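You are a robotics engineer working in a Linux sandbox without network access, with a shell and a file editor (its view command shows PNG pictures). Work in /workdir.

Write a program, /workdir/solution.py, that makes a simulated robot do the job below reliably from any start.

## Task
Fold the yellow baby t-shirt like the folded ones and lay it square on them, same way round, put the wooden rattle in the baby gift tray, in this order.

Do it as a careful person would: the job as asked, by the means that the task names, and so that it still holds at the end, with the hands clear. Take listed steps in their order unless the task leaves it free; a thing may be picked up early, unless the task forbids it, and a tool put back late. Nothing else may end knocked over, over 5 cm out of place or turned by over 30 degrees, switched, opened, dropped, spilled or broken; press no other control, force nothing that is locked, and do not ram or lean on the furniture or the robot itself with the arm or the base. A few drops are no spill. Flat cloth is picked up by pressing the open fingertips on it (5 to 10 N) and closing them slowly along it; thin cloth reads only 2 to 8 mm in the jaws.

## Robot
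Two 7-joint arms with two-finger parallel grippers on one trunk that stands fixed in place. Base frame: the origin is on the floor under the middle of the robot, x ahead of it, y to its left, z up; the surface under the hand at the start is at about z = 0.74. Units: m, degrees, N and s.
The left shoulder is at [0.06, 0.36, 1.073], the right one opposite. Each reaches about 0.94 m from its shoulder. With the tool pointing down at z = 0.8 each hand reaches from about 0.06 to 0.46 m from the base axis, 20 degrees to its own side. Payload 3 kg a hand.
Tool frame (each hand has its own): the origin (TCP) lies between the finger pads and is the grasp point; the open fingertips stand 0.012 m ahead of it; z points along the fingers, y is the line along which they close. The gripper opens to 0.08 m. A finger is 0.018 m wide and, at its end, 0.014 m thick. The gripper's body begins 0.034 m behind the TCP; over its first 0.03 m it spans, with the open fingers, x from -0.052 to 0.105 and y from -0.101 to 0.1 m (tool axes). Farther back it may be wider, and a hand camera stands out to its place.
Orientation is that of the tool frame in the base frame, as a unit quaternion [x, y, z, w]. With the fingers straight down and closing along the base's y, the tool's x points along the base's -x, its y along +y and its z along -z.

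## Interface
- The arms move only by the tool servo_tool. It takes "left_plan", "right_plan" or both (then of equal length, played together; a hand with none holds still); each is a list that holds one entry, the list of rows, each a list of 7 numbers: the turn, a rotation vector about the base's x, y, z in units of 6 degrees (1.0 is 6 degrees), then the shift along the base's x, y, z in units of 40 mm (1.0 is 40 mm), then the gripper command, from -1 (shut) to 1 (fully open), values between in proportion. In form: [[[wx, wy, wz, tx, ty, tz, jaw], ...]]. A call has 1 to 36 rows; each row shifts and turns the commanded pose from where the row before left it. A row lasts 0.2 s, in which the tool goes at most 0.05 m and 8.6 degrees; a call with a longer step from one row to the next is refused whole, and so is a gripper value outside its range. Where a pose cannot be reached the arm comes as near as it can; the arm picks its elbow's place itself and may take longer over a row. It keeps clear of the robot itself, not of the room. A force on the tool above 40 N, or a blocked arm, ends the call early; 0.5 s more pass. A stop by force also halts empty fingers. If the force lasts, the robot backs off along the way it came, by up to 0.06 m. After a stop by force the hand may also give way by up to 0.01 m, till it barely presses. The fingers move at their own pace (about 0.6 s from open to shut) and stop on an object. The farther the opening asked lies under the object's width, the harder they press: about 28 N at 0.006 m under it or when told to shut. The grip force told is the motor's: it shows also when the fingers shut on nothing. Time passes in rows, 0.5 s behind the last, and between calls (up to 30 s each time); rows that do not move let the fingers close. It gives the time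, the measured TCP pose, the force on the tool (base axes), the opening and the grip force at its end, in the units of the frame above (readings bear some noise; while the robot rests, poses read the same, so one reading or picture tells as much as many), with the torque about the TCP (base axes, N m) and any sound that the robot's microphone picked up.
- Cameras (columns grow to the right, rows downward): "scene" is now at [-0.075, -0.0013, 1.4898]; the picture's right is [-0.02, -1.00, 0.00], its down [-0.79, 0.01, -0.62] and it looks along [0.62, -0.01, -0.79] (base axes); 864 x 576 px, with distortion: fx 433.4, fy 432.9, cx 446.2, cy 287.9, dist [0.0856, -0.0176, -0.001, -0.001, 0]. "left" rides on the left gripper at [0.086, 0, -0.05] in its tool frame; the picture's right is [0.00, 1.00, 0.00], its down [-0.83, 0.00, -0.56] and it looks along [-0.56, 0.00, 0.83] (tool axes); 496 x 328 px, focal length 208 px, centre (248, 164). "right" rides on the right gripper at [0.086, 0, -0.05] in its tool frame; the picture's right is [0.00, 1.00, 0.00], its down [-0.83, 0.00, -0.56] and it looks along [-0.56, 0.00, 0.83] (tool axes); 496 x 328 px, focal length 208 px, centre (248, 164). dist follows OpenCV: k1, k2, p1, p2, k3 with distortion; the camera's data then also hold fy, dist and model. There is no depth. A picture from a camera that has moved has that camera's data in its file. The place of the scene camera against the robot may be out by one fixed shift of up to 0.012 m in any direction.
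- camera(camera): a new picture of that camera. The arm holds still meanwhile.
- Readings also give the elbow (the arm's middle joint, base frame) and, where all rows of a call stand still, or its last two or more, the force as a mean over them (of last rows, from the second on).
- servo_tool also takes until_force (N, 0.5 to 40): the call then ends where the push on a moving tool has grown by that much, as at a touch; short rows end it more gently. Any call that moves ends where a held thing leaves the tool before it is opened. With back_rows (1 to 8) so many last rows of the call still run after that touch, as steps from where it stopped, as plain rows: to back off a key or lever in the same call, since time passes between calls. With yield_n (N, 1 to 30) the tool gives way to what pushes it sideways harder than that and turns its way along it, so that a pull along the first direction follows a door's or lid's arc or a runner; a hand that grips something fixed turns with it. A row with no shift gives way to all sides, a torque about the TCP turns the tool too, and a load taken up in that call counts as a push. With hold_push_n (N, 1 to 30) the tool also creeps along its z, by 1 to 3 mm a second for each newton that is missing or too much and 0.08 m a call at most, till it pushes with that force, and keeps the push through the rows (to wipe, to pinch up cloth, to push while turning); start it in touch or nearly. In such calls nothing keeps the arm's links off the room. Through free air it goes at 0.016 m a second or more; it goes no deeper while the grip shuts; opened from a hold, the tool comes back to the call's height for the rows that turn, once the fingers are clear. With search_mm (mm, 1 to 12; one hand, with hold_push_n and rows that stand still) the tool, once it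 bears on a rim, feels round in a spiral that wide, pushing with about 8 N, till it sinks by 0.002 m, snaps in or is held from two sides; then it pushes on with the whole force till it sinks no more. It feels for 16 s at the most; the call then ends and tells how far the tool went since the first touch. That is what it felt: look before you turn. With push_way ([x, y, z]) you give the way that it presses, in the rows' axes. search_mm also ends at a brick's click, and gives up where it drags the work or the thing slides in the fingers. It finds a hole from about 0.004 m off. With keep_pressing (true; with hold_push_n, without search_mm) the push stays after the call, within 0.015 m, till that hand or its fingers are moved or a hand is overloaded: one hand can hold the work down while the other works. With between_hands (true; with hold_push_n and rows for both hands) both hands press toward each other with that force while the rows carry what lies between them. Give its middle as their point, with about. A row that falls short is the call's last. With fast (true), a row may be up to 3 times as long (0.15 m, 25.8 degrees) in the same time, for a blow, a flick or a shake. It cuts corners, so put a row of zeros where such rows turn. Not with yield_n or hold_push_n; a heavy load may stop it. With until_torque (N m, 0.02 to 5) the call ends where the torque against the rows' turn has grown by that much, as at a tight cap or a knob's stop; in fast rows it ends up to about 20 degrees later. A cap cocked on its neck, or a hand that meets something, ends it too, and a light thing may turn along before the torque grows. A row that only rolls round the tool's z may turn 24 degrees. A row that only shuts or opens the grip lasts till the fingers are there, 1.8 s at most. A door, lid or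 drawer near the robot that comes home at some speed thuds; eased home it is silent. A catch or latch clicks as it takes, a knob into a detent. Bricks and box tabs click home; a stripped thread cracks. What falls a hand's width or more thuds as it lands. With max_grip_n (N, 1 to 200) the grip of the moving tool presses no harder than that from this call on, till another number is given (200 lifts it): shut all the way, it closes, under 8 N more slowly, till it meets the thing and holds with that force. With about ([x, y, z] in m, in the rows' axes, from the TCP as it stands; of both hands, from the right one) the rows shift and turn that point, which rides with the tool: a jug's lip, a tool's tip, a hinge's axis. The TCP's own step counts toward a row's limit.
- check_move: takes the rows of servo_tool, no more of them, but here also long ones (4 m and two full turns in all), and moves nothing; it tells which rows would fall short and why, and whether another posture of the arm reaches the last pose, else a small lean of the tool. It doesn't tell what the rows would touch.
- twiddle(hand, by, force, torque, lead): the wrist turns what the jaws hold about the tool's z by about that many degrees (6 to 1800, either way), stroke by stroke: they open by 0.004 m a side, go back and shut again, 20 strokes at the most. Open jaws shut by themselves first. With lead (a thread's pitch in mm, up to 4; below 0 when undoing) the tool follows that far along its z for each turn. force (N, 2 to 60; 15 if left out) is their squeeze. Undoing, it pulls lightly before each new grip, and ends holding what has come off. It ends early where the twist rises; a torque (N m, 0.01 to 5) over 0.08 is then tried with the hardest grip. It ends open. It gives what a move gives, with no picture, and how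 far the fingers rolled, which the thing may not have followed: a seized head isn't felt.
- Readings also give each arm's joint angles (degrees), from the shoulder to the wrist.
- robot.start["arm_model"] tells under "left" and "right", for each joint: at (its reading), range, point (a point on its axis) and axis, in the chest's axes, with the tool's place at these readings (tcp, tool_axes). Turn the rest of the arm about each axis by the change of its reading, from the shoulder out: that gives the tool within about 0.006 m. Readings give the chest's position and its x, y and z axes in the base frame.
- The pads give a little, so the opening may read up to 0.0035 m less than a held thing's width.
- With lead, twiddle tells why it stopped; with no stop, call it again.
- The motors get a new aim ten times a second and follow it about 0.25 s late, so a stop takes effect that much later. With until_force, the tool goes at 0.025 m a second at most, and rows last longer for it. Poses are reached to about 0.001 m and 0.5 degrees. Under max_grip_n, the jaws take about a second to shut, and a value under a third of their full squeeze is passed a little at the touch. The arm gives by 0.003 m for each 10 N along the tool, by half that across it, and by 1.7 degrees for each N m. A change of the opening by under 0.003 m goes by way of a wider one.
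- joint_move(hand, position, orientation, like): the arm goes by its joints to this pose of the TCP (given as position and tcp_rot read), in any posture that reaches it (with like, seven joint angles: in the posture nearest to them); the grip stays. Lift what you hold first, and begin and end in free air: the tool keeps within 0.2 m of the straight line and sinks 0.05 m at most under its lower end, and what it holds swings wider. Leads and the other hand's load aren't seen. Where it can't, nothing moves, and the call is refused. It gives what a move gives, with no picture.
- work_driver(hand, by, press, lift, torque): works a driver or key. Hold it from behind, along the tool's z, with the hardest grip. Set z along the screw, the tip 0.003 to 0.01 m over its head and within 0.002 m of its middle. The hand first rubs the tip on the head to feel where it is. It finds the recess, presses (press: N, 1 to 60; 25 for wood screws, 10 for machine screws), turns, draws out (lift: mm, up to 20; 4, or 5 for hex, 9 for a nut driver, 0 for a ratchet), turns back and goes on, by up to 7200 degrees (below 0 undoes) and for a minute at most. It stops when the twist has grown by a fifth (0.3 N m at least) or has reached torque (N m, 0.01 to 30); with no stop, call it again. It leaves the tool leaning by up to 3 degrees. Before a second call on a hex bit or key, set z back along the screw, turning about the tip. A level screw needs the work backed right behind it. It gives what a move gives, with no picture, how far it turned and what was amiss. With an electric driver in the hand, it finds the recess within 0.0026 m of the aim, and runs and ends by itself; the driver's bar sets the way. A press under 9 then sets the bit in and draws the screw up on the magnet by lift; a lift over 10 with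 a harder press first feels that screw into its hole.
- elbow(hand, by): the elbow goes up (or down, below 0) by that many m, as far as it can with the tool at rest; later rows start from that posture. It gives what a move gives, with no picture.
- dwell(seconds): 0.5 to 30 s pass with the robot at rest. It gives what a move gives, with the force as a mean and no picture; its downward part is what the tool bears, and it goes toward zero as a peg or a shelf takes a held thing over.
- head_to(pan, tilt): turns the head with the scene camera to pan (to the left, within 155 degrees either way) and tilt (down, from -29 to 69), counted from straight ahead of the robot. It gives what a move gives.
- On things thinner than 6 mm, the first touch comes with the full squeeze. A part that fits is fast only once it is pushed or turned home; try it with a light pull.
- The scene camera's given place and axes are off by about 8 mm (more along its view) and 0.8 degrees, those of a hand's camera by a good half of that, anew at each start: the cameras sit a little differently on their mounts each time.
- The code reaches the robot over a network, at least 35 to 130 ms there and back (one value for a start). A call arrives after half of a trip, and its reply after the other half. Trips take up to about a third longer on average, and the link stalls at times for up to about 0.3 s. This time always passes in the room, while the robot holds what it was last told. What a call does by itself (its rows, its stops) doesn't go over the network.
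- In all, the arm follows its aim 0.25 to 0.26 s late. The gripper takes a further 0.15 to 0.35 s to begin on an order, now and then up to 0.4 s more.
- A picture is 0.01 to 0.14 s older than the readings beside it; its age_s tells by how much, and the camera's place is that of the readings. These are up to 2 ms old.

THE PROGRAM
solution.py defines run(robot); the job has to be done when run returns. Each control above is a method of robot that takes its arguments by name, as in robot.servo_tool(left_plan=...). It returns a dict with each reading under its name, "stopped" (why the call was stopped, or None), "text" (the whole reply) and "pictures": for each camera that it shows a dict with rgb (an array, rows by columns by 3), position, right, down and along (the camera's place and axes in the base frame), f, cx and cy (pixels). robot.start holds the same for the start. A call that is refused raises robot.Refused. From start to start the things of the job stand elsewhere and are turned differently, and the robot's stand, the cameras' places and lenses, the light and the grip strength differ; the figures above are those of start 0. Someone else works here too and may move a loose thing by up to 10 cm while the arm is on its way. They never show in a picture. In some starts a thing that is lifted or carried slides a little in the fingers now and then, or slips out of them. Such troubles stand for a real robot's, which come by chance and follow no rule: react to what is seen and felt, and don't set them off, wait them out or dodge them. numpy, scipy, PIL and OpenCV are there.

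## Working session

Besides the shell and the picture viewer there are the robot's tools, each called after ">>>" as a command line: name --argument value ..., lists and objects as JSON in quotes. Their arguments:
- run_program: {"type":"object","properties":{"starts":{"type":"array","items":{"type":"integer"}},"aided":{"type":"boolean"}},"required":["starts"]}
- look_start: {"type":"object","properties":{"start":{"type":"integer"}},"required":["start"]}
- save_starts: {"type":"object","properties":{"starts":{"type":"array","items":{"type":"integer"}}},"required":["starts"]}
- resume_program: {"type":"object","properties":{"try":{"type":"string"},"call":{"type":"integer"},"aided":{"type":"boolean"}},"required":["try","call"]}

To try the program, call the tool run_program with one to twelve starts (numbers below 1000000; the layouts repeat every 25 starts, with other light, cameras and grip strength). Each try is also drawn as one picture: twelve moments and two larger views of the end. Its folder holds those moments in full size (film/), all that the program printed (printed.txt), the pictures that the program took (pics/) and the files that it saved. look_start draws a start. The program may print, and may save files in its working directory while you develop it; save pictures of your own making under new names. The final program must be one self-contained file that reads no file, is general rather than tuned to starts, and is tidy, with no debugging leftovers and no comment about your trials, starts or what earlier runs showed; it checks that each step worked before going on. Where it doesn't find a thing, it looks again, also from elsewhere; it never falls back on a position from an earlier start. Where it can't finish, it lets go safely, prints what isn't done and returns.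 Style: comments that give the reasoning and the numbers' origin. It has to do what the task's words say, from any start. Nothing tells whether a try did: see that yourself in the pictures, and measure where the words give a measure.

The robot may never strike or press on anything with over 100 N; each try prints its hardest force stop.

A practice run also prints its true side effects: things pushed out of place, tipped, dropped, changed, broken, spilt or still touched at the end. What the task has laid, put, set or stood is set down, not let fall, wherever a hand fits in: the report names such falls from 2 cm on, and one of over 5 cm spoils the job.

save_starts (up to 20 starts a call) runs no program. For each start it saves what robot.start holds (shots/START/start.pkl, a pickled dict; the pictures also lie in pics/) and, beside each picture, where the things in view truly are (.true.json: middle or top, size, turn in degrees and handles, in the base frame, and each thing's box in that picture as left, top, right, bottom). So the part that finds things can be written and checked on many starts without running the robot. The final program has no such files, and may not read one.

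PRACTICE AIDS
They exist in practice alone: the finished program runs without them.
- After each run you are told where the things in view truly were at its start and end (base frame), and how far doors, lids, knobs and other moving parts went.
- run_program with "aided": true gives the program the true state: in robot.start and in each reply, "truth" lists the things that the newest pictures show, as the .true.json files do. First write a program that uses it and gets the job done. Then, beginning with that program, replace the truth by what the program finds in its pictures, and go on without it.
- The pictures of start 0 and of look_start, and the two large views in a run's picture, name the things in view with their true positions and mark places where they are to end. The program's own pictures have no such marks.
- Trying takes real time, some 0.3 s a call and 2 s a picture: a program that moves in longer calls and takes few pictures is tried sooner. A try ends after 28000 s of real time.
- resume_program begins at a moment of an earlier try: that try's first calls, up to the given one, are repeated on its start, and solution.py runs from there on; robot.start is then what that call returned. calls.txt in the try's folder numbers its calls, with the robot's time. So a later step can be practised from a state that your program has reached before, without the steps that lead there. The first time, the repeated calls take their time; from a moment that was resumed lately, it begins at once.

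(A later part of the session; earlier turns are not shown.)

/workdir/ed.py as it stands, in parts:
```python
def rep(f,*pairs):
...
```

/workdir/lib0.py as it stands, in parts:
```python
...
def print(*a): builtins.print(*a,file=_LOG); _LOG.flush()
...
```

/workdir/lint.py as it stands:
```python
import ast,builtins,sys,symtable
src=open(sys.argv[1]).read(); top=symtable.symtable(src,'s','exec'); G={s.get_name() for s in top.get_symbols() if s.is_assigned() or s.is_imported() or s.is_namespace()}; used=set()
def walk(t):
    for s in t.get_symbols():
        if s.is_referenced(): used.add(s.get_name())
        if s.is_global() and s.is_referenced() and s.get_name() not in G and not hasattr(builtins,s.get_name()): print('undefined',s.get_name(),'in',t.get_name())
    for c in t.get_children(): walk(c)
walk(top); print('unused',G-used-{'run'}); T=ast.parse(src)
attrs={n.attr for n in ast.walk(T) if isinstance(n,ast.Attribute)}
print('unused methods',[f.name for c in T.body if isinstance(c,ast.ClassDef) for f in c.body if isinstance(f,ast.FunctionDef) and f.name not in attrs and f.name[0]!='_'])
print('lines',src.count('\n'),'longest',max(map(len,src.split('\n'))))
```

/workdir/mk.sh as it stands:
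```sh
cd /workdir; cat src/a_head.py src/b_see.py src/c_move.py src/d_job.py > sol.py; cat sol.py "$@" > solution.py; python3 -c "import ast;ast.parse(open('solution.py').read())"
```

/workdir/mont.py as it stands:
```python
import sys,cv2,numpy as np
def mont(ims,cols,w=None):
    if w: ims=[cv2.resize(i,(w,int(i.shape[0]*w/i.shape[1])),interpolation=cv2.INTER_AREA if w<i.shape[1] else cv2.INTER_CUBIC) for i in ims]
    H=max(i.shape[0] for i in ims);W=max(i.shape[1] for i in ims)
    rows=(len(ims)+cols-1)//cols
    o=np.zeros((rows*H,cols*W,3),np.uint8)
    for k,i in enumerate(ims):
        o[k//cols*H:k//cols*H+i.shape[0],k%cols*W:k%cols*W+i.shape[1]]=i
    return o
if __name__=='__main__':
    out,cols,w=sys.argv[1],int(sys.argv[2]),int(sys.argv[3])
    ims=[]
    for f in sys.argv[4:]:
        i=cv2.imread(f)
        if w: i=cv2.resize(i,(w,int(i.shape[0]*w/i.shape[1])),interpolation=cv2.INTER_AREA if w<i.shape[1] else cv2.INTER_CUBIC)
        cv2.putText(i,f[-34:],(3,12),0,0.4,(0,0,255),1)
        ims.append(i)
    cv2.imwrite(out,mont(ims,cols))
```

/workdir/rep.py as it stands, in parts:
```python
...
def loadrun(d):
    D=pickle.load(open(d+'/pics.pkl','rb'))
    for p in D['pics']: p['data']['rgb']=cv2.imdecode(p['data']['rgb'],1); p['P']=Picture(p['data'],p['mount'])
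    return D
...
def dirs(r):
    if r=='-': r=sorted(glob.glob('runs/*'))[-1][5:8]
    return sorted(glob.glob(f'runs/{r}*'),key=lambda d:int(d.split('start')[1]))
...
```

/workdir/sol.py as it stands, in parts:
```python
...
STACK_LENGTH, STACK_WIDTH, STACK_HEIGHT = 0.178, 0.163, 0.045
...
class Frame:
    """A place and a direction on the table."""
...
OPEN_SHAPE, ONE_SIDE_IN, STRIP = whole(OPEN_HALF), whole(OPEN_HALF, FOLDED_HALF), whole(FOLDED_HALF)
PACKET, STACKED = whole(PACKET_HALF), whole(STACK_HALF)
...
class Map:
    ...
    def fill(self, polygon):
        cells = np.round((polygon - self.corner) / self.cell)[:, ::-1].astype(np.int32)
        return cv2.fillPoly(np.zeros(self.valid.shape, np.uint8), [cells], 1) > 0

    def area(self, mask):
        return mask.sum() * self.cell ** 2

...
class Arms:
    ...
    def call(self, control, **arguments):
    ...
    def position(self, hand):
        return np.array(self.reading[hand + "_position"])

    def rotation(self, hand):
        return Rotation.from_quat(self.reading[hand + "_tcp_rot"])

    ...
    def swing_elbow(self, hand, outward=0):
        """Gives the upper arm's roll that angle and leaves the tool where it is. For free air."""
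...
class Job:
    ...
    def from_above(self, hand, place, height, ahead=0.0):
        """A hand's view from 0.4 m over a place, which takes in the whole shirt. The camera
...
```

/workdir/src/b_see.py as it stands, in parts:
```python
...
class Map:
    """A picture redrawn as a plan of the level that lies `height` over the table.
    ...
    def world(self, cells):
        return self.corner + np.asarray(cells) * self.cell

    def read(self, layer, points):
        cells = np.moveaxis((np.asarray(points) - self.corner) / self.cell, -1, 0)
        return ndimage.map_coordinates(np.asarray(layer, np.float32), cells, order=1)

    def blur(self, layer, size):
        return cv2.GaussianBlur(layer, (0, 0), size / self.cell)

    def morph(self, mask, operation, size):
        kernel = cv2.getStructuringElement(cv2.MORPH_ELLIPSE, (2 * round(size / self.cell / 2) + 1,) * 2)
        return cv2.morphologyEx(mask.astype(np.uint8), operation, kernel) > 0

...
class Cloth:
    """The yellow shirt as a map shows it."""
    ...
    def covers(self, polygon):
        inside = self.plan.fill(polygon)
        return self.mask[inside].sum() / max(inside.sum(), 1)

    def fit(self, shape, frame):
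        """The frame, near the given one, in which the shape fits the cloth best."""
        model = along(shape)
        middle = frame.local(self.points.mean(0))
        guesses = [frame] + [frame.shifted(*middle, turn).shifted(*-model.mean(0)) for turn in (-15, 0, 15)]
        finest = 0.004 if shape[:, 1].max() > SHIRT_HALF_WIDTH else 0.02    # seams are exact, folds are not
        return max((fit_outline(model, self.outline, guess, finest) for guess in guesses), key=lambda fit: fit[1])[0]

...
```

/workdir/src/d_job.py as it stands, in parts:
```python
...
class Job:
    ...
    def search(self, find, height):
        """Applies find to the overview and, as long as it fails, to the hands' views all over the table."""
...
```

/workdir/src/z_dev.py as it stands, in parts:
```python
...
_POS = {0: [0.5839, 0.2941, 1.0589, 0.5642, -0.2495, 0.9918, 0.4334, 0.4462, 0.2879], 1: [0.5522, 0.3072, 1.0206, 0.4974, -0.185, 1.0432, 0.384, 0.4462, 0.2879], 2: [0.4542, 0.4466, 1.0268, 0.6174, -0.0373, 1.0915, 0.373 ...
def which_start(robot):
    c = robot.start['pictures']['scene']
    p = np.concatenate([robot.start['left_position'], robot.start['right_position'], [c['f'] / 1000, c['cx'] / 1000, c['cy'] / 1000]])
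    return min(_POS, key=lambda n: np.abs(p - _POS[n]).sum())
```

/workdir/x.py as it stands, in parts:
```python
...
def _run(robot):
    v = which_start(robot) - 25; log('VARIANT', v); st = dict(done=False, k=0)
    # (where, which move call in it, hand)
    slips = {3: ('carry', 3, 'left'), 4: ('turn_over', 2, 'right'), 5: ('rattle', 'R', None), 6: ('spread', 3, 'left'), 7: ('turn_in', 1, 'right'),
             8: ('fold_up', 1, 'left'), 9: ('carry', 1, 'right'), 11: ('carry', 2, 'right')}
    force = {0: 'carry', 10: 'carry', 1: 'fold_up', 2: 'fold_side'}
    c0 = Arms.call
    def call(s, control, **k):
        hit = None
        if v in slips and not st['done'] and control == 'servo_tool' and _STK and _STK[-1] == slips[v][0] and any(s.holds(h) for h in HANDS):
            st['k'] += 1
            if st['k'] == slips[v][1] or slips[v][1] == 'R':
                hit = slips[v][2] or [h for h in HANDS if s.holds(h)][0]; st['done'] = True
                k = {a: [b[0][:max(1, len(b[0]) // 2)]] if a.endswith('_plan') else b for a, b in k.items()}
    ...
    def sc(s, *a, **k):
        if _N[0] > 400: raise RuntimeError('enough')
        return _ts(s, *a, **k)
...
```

View /workdir/v/c.jpg

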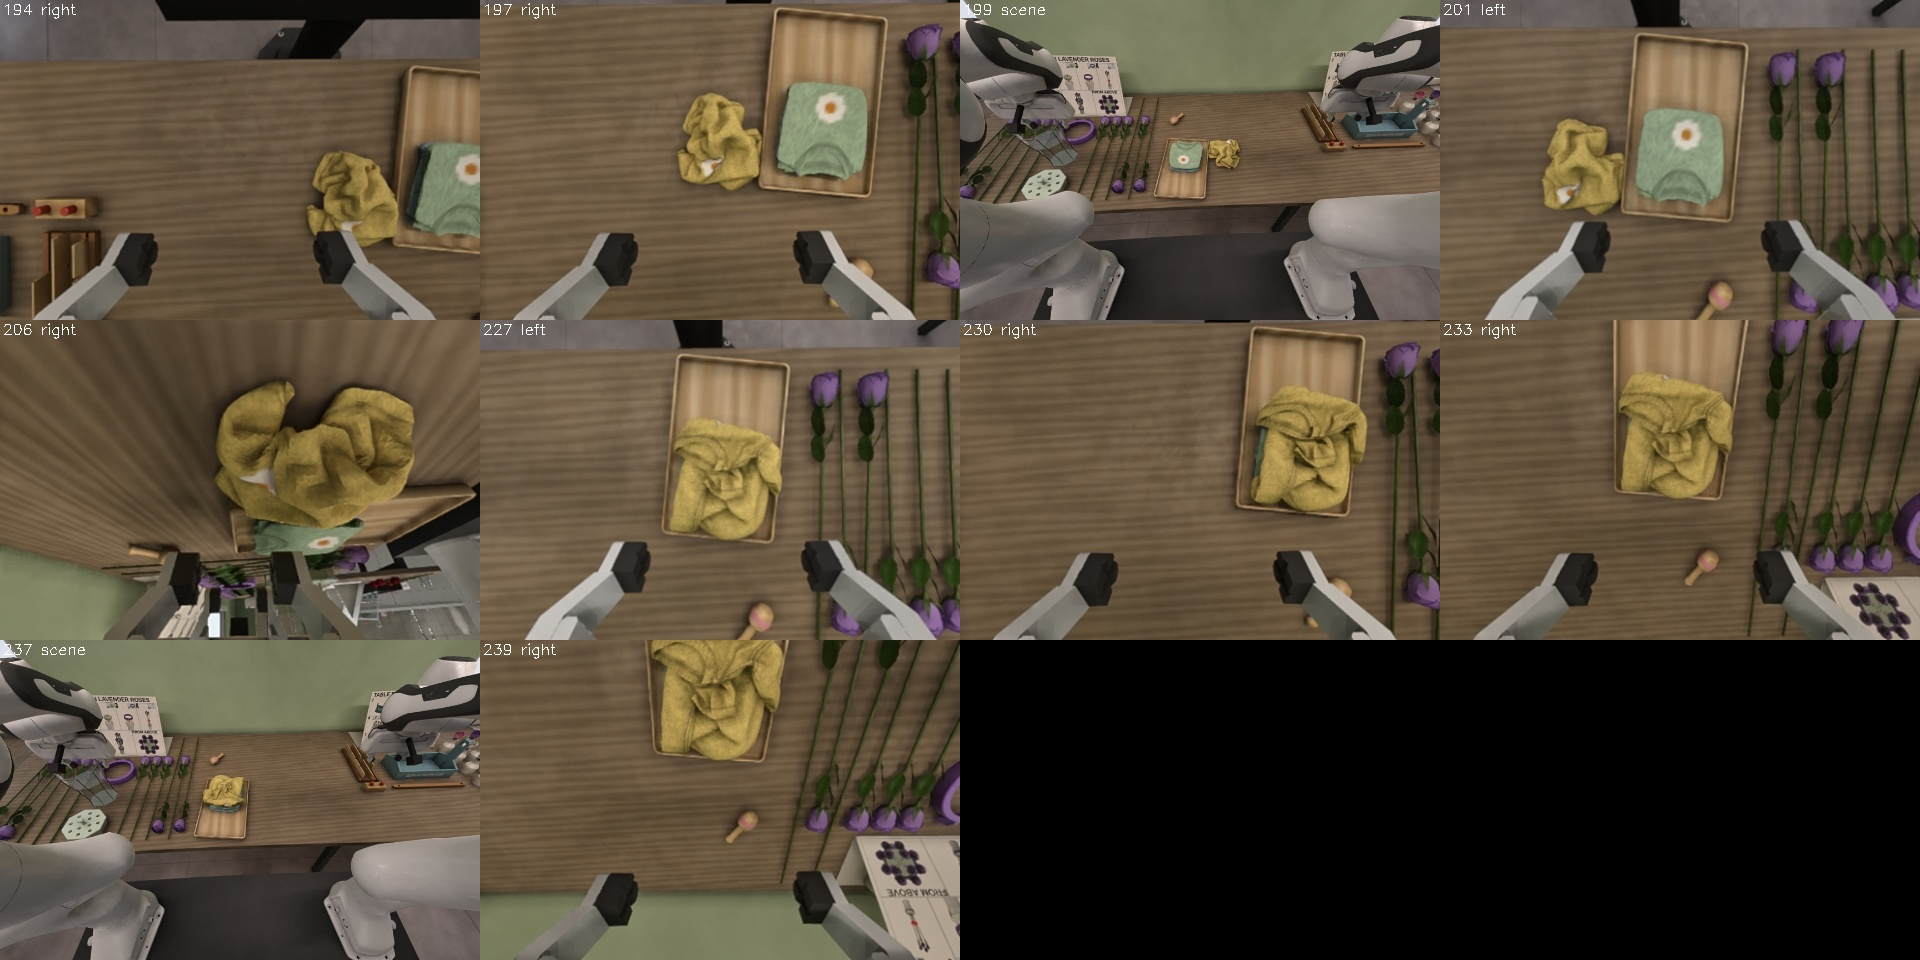

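```bash
cd /workdir && cat t14.py; cat rep.py; cat ed.py; cat m3.py
```

```text
# numbers behind Cloth.matches for each checking picture
from rep import *
def nums(c,shape,f):
    poly=f.world(shape)
    out=[c.plan.area(c.mask&~c.plan.morph(c.plan.fill(poly),cv2.MORPH_DILATE,2*m))*1e4 for m in (0.010,0.018)]
    return '%.2f/%.0f/%.0f/A%.0f'%(c.covers(poly),*out,c.area*1e4)
for d in dirs(sys.argv[1]):
    D=loadrun(d); f=Frame(*D['job']['bench']); st=Frame(*D['job']['stack']); o=[]
    for p in D['pics']:
        if p['cam']=='scene' or re.search('survey|open_up|see_stack|rattle|pinch|turn_in',p['tag']) or p['n']<45: continue
        if p['cam']=='left':
            c=Cloth(Map(p['P'],STACK_HEIGHT+0.013,st.origin,0.3)); g=c.fit(STACKED,st)
            un=c.plan.morph(c.plan.green()&~c.mask,cv2.MORPH_OPEN,0.04)
            o.append('%d ST %s d%s a%.0f un%d'%(p['n'],nums(c,STACKED,g),np.round(st.local(g.origin)*1000),wrap(g.angle-st.angle),un.sum()))
            if un.any(): o.append(str(st.local(c.plan.points[un].mean(0))))
        else:
            c=Cloth(Map(p['P'],0.008,f.world([0.15,0]),0.3))
            n,s=('O',OPEN_SHAPE) if c.area>0.082 else ('1',ONE_SIDE_IN) if c.area>0.055 else ('S',STRIP) if c.area>0.032 else ('P',PACKET)
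            f=c.fit(s,f); o.append('%d %s %s'%(p['n'],n,nums(c,s,f)))
    print(d[-2:],' | '.join(o))
import sys,glob,pickle,re
from sol import *
from mont import mont
def loadrun(d):
    D=pickle.load(open(d+'/pics.pkl','rb'))
    for p in D['pics']: p['data']['rgb']=cv2.imdecode(p['data']['rgb'],1); p['P']=Picture(p['data'],p['mount'])
    return D
def orth(P,cen,half,h,N):
    g=np.linspace(half,-half,N); X,Y=np.meshgrid(cen[0]+g,cen[1]+g,indexing='ij'); x,y=P.pixels(np.dstack([X,Y,X*0+TABLE+h]))
    return cv2.remap(P.data['rgb'],x.astype('f'),y.astype('f'),cv2.INTER_CUBIC)[:,:,::-1].copy()
def dirs(r):
    if r=='-': r=sorted(glob.glob('runs/*'))[-1][5:8]
    return sorted(glob.glob(f'runs/{r}*'),key=lambda d:int(d.split('start')[1]))
if __name__=='__main__':
    import os; os.system("rm -f v/c.jpg")
    rows=[];N=int(sys.argv[2]) if len(sys.argv)>2 else 220
    pat=sys.argv[3] if len(sys.argv)>3 else None
    for d in dirs(sys.argv[1]):
        if len(sys.argv)>4 and d.split('start')[1] not in sys.argv[4].split(','): continue
        D=loadrun(d); ims=[]
        for p in D['pics']:
            P=p['P']
            if pat:
                if not re.search(pat,p['tag']+':'+p['cam']): continue
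            elif p['cam']=='scene' or re.search('survey|spread|see_stack|pinch|rattle',p['tag']) or p['n']==22 or P.position[2]<1.05: continue
            if p['cam']=='scene': im=orth(P,Frame(*D['job']['bench']).world([0.17,0]),0.26,0.005,N)
            elif p['cam']=='left' and P.position[2]>1.05:
                st=Frame(*D['job']['stack']); c=st.world([-0.04,0]); im=orth(P,c,0.2,0.055,N)
                q=(c+0.2-st.world(box(-0.089,0.089,-0.0815,0.0815)))/0.4*(N-1)
                for a in q: cv2.circle(im,(int(a[1]+.5),int(a[0]+.5)),2,(0,0,255),-1)
            else: im=orth(P,P.position[:2]*0.5+0.5*P.hits(np.array([[0,0,1.]]),TABLE)[0]-[0.035,0],0.22,0.008,N)
            im=np.clip(im*(110/np.median(im[...,1])),0,255).astype(np.uint8)
            cv2.putText(im,'%s #%d %s'%(d.split('start')[1],p['n'],p['tag'][-14:]),(2,12),0,0.4,(255,255,255),1); ims.append(im)
        C=1980//N
        if ims: rows.append(mont(ims,C))
    cv2.imwrite('v/c.jpg',np.vstack(rows))
def rep(f,*pairs):
    f='src/'+{'a':'a_head','b':'b_see','c':'c_move','d':'d_job','z':'z_dev'}[f]+'.py'; s=open(f).read()
    for a,b in zip(pairs[::2],pairs[1::2]):
        if isinstance(a,tuple):
            assert s.count(a[0])==1,(a[0],s.count(a[0])); i=s.index(a[0]); j=s.index(a[1],i+1) if a[1] else len(s); s=s[:i]+b+s[j:]
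        else:
            assert s.count(a)==1,(a,s.count(a)); s=s.replace(a,b)
    open(f,'w').write(s)
# last strip, packet and result, larger
from m2 import *
cols=[]; s=int(sys.argv[2]) if len(sys.argv)>2 else 900
for d in dirs(sys.argv[1]):
    if len(sys.argv)>3 and d.split('start')[1] not in sys.argv[3].split(','): continue
    D=loadrun(d); b=Frame(*D['job']['bench']); st=Frame(*D['job']['stack'])
    ps=[p for p in D['pics'] if p['cam']!='scene' and not re.search('survey|open_up|see_stack|rattle|pinch|turn_in',p['tag']) and p['n']>45 and p['P'].position[2]>1.05][-3:]; ims=[]
    for k,p in enumerate(ps):
        if p['cam']=='left':
            im=view(p['P'],st,-0.12,0.13,0.13,0.055,s)
            cv2.polylines(im,[np.round(((0.13,0.13)-whole(STACK_HALF))*s)[:,::-1].astype(np.int32)],True,(0,0,255),1)
        else: im=view(p['P'],b,-0.03,0.37 if k==0 else 0.21,0.13,0.012,s)
        cv2.putText(im,'%s #%d'%(d.split('start')[1],p['n']),(2,12),0,0.4,(255,255,255),1); ims.append(im)
    if ims: cols.append(np.vstack(ims))
H=max(len(c) for c in cols); cv2.imwrite('v/c.jpg',np.hstack([np.pad(c,((0,H-len(c)),(0,1),(0,0))) for c in cols]))
```

```bash
cd /workdir && cat > t21.py <<'E'
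# smoothness of packets, stacked packets and balls
from rep import *
def rough(c):
    inner=c.plan.morph(c.mask,cv2.MORPH_ERODE,0.04)
    b=c.plan.blur(c.plan.brightness,0.002)[inner]
    return np.mean(b<np.median(b)-0.2), np.median(b)-np.percentile(b,8)
for r in sys.argv[1:]:
  for d in dirs(r):
    D=loadrun(d); f=Frame(*D['job']['bench']); st=Frame(*D['job']['stack']); o=[]
    for p in D['pics']:
        if p['cam']=='scene' or re.search('survey|open_up|see_stack|rattle|pinch|turn_in',p['tag']) or p['n']<45: continue
        try:
          if p['cam']=='left':
            c=Cloth(Map(p['P'],STACK_HEIGHT+0.013,st.origin,0.3)); g=c.fit(STACKED,st)
            o.append('%d ST %.2f r%.2f/%.2f'%(p['n'],c.covers(g.world(STACKED)),*rough(c)))
          else:
            c=Cloth(Map(p['P'],0.015,p['P'].position,0.3))
            if c.area<0.032:
                g=c.fit(PACKET,f); o.append('%d P %.2f r%.2f/%.2f'%(p['n'],c.covers(g.world(PACKET)),*rough(c)))
        except Trouble: pass
    print(d[5:],' | '.join(o))
E
python3 t21.py 043 047
```

```text
043_start55 95 P 0.99 r0.01/0.10 | 119 ST 0.99 r0.02/0.12
043_start56 96 P 0.97 r0.05/0.16 | 120 ST 1.00 r0.06/0.18
043_start100 94 P 0.97 r0.02/0.15 | 127 ST 0.98 r0.07/0.19
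043_start1004 99 P 0.98 r0.02/0.14 | 125 ST 0.99 r0.05/0.17
043_start2005 102 P 0.97 r0.03/0.15 | 126 ST 0.99 r0.05/0.16
043_start4013 96 P 0.97 r0.03/0.14 | 121 ST 0.99 r0.06/0.18
043_start9001 110 P 0.98 r0.01/0.11 | 134 ST 0.99 r0.03/0.14
043_start9002 95 P 0.97 r0.02/0.12 | 119 ST 1.00 r0.05/0.16
043_start9003 96 P 0.95 r0.02/0.11 | 120 ST 0.99 r0.12/0.24
043_start9007 100 P 0.96 r0.00/0.11 | 124 ST 1.00 r0.02/0.12
043_start50029 104 P 0.97 r0.05/0.17 | 130 ST 1.00 r0.05/0.15
043_start700031 96 P 0.95 r0.03/0.15 | 120 ST 0.99 r0.05/0.16
047_start25 121 P 0.95 r0.03/0.14 | 147 ST 0.96 r0.05/0.16 | 153 P 0.69 r0.03/0.15 | 161 P 0.70 r0.03/0.14 | 169 P 0.70 r0.02/0.14
047_start26 104 P 0.98 r0.04/0.16 | 110 P 0.98 r0.04/0.16 | 131 P 0.92 r0.06/0.16 | 133 P 0.93 r0.06/0.16
047_start27 322 P 0.97 r0.00/0.11 | 347 ST 0.98 r0.05/0.17
047_start28 168 P 0.94 r0.01/0.14 | 194 P 0.82 r0.24/0.45 | 197 P 0.87 r0.16/0.28 | 227 ST 0.99 r0.14/0.28
047_start29 162 P 0.97 r0.05/0.16 | 188 ST 0.95 r0.01/0.13
047_start30 100 P 0.96 r0.02/0.15 | 124 ST 0.99 r0.03/0.15
047_start31 47 P 0.65 r0.23/0.48 | 64 P 0.86 r0.22/0.37 | 66 P 0.85 r0.21/0.34 | 225 P 0.94 r0.01/0.09 | 249 ST 0.95 r0.03/0.15
047_start32 125 P 0.93 r0.04/0.14 | 149 ST 0.99 r0.05/0.16
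047_start33 114 P 0.92 r0.08/0.20 | 140 ST 0.98 r0.09/0.21
047_start34 96 P 0.98 r0.03/0.12 | 120 P 0.97 r0.01/0.09 | 144 ST 1.00 r0.06/0.18
047_start35 106 P 0.94 r0.05/0.16 | 130 ST 0.99 r0.05/0.16 | 136 P 0.80 r0.05/0.16 | 144 P 0.79 r0.04/0.16 | 152 P 0.79 r0.05/0.16
047_start36 95 P 0.91 r0.10/0.22 | 119 P 0.70 r0.17/0.27 | 126 P 0.70 r0.18/0.28 | 391 P 0.93 r0.01/0.10 | 416 ST 0.99 r0.05/0.16
```

```bash
cd /workdir && python3 m2.py 047 380 25,30,32,33,35,36; cat m2.py
```

```text
# one column per start, strip pictures in the bench frame
from rep import *
def view(P,f,u0,u1,v,h,s):
    U,V=np.meshgrid(np.arange(u1,u0,-1/s),np.arange(v,-v,-1/s),indexing='ij'); W=f.world(np.dstack([U,V]))
    x,y=P.pixels(np.dstack([W,U*0+TABLE+h])); im=cv2.remap(P.data['rgb'],x.astype('f'),y.astype('f'),cv2.INTER_CUBIC)[:,:,::-1]
    return np.clip(im*(215/np.percentile(im[...,2],95)),0,255).astype(np.uint8)
if __name__=='__main__':
  cols=[]; s=int(sys.argv[2]) if len(sys.argv)>2 else 380
  for d in dirs(sys.argv[1]):
    if len(sys.argv)>3 and d.split('start')[1] not in sys.argv[3].split(','): continue
    D=loadrun(d); b=Frame(*D['job']['bench']); st=Frame(*D['job']['stack']); ims=[]
    for p in D['pics']:
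        if p['cam']=='scene' or re.search('survey|open_up|see_stack|rattle|pinch|turn_in',p['tag']) or p['n']<45: continue
        if p['cam']=='left': im=view(p['P'],st,-0.13,0.14,0.215,0.055,s)
        else: im=view(p['P'],b,-0.04,0.22 if 'carry' in p['tag'] or 'packet' in p['tag'] else 0.37,0.215,0.008,s)
        cv2.putText(im,'%s #%d'%(d.split('start')[1],p['n']),(2,12),0,0.4,(255,255,255),1); ims.append(im)
    if ims: cols.append(np.vstack(ims))
  H=max(len(c) for c in cols); cv2.imwrite('v/c.jpg',np.hstack([np.pad(c,((0,H-len(c)),(0,1),(0,0))) for c in cols]))
```

View /workdir/v/c.jpg

```text
read_image /workdir/v/c.jpg failed: ret.returncode=1, ret.stderr=b'convert: the picture is 990x4159 pixels; each side may be at most 4096\n'
```

```bash
cd /workdir && python3 m2.py 047 520 25,30,32,33,35,36; python3 -c "
import cv2
cv2.imwrite('v/c.jpg',cv2.imread('v/c.jpg')[:1720])"
```

```text
(no output)
```

View /workdir/v/c.jpg

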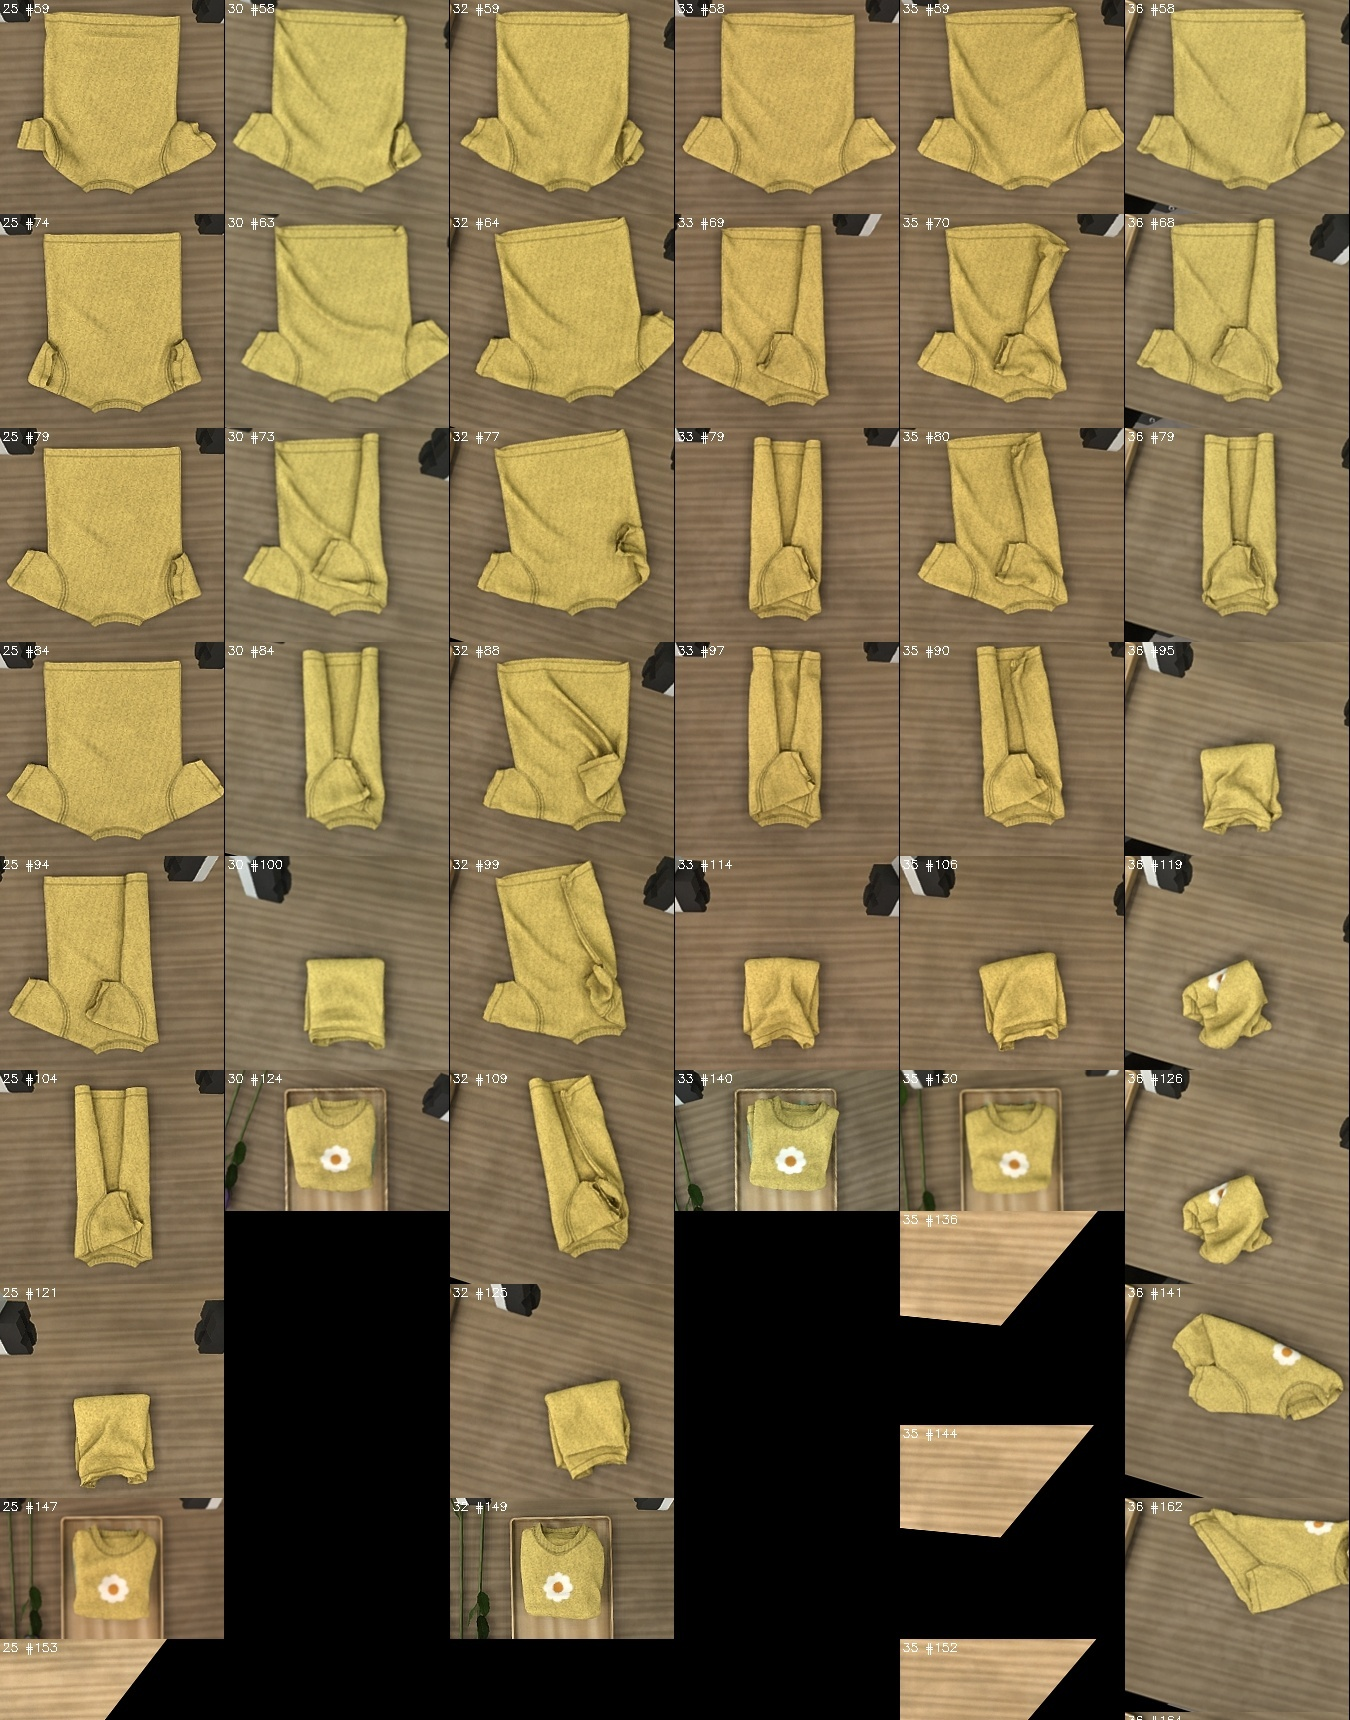

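```bash
cd /workdir && cat > p.py <<'E'
from ed import rep
rep('d',
'''            # Near the tray's rim the fingers might take that along, so cloth on the tray is taken well inside.
''','''            # Near the tray's rim the fingers might take that along, so cloth on the tray is taken well inside.
            cloth = self.see_stacked()
''',
'''    def survey(self):''','''    def see_stacked(self):
        """The shirt where it lies on the stack; folded, it is 0.013 thick at its edges."""
        return Cloth(self.from_above("left", self.stack.origin, STACK_HEIGHT + 0.013))

    def survey(self):''',
'''        cloth = Cloth(self.from_above("left", self.stack.origin, STACK_HEIGHT + 0.013))
        return cloth, cloth.fit''','''        cloth = self.see_stacked()
        return cloth, cloth.fit''',
'''                self.arms.swing_elbow("left", 35)
''','''                self.arms.swing_elbow("left", 35)
''',
'''(-0.04, 0.108), (-0.06, 0.087), (-0.066, 0.074), step''','''(-0.037, 0.108), (-0.056, 0.087), (-0.062, 0.074), step''',
'''(-0.084, 0.086), (-0.084, 0.16)''','''(-0.08, 0.086), (-0.08, 0.16)''')
rep('c',
'''        self.call("joint_move", hand=hand, position=self.position(hand).tolist(),
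                  orientation=self.rotation(hand).as_quat().tolist(), like=posture.tolist())
''','''        with suppress(Trouble):     # if it is refused, the present posture has to do
            self.call("joint_move", hand=hand, position=self.position(hand).tolist(),
                      orientation=self.rotation(hand).as_quat().tolist(), like=posture.tolist())
''',
'''            with suppress(Trouble):
                self.swing_elbow(hand)
''','''            self.swing_elbow(hand)
''')
rep('b',
('''        """Whether the cloth fills the shape''','''    def still_lies'''),
'''        """Whether the cloth fills the shape, with no more than a corner's tip (6 square cm) lying
        over a finger's width outside it."""
        # Two cuffs turned over cost the open shirt 0.07 of its area, and a side fold that lies a finger's
        # width too deep costs 0.12. A packet fills over 0.9 of its shape, a crumpled ball less.
        least = 0.91 if shape is OPEN_SHAPE else 0.88 if shape is PACKET else 0.78
        polygon = frame.world(shape)
        beyond = self.mask & ~self.plan.morph(self.plan.fill(polygon), cv2.MORPH_DILATE, 2 * 0.018)
        return self.covers(polygon) > least and self.plan.area(beyond) < 0.0006

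''')
rep('a','TRIES = 4','TRIES = 5')
E
python3 p.py && cp x.py x_fault.py && echo "" > x.py && bash mk.sh src/z_dev.py && python3 lint.py sol.py; python3 t14.py 047 | grep -o "ST [^|]*"; cat res.py
```

```text
unused set()
unused methods []
lines 1162 longest 136
# usage: res.py runs,csv exp.py  -> solution.py that resumes at any camera call of those runs
import sys,os
from rep import *
S=[]
for r in sys.argv[1].split(','):
  for d in dirs(r):
    D=pickle.load(open(d+'/pics.pkl','rb')); j=D['job']
    st=dict(start=int(d.split('start')[1]),mounts={k:v.tolist() for k,v in j['mounts'].items()},**{k:(j[k][0].tolist(),j[k][1]) for k in ('stack','tray','bench')})
    st['keys']=[(p['n'],np.round(np.append(p['data']['position'],p['data']['along']),5).tolist()) for p in D['pics']]
    S.append(st)
open('_res.py','w').write('\n_STATES=%r\n'%S+'''
def _run(robot):
    job = Job(robot); cam, data = list(robot.start['pictures'].items())[0]; m = np.append(data['position'], data['along'])
    _, n, k = min((np.abs(m - key).sum(), n, k) for k, st in enumerate(_STATES) for n, key in st['keys']); st = _STATES[k]; _N[0] = n
    job.mounts = {k: np.array(v) for k, v in st['mounts'].items()}
    for k in ('stack', 'tray', 'bench'): setattr(job, k, Frame(*st[k]))
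    for h in HANDS: job.arms.opening[h] = SHUT if job.arms.width(h) < 0.012 else job.arms.width(h) if job.arms.width(h) < 0.07 else OPEN
    exp(job, Picture(data, job.mounts[cam]), st['start'])
''')
os.system('bash mk.sh src/z_dev.py _res.py '+sys.argv[2])Traceback (most recent call last):
  File "/workdir/t14.py", line 17, in <module>
    c=Cloth(Map(p['P'],0.008,f.world([0.15,0]),0.3))
  File "/workdir/sol.py", line 285, in __init__
    raise Trouble("the yellow shirt is not in view")
sol.Trouble: the yellow shirt is not in view
```

```bash
cd /workdir && python3 - <<'E'
s=open('src/z_dev.py').read()
s=s.replace("    return min(_POS, key=lambda n: np.abs(p - _POS[n]).sum())","    n = min(_POS, key=lambda n: np.abs(p - _POS[n]).sum())\n    return n if np.abs(p - _POS[n]).sum() < 0.01 else -100")
open('src/z_dev.py','w').write(s)
s=open('x_fault.py').read()
s=s.replace("force = {0: 'carry', 10: 'carry', 1: 'fold_up', 2: 'fold_side'}","force = {0: 'carry', 2: 'carry'}").replace("_N[0] > 400","_N[0] > 230")
open('x.py','w').write(s)
E
bash mk.sh src/z_dev.py x.py
```

```text
(no output)
```

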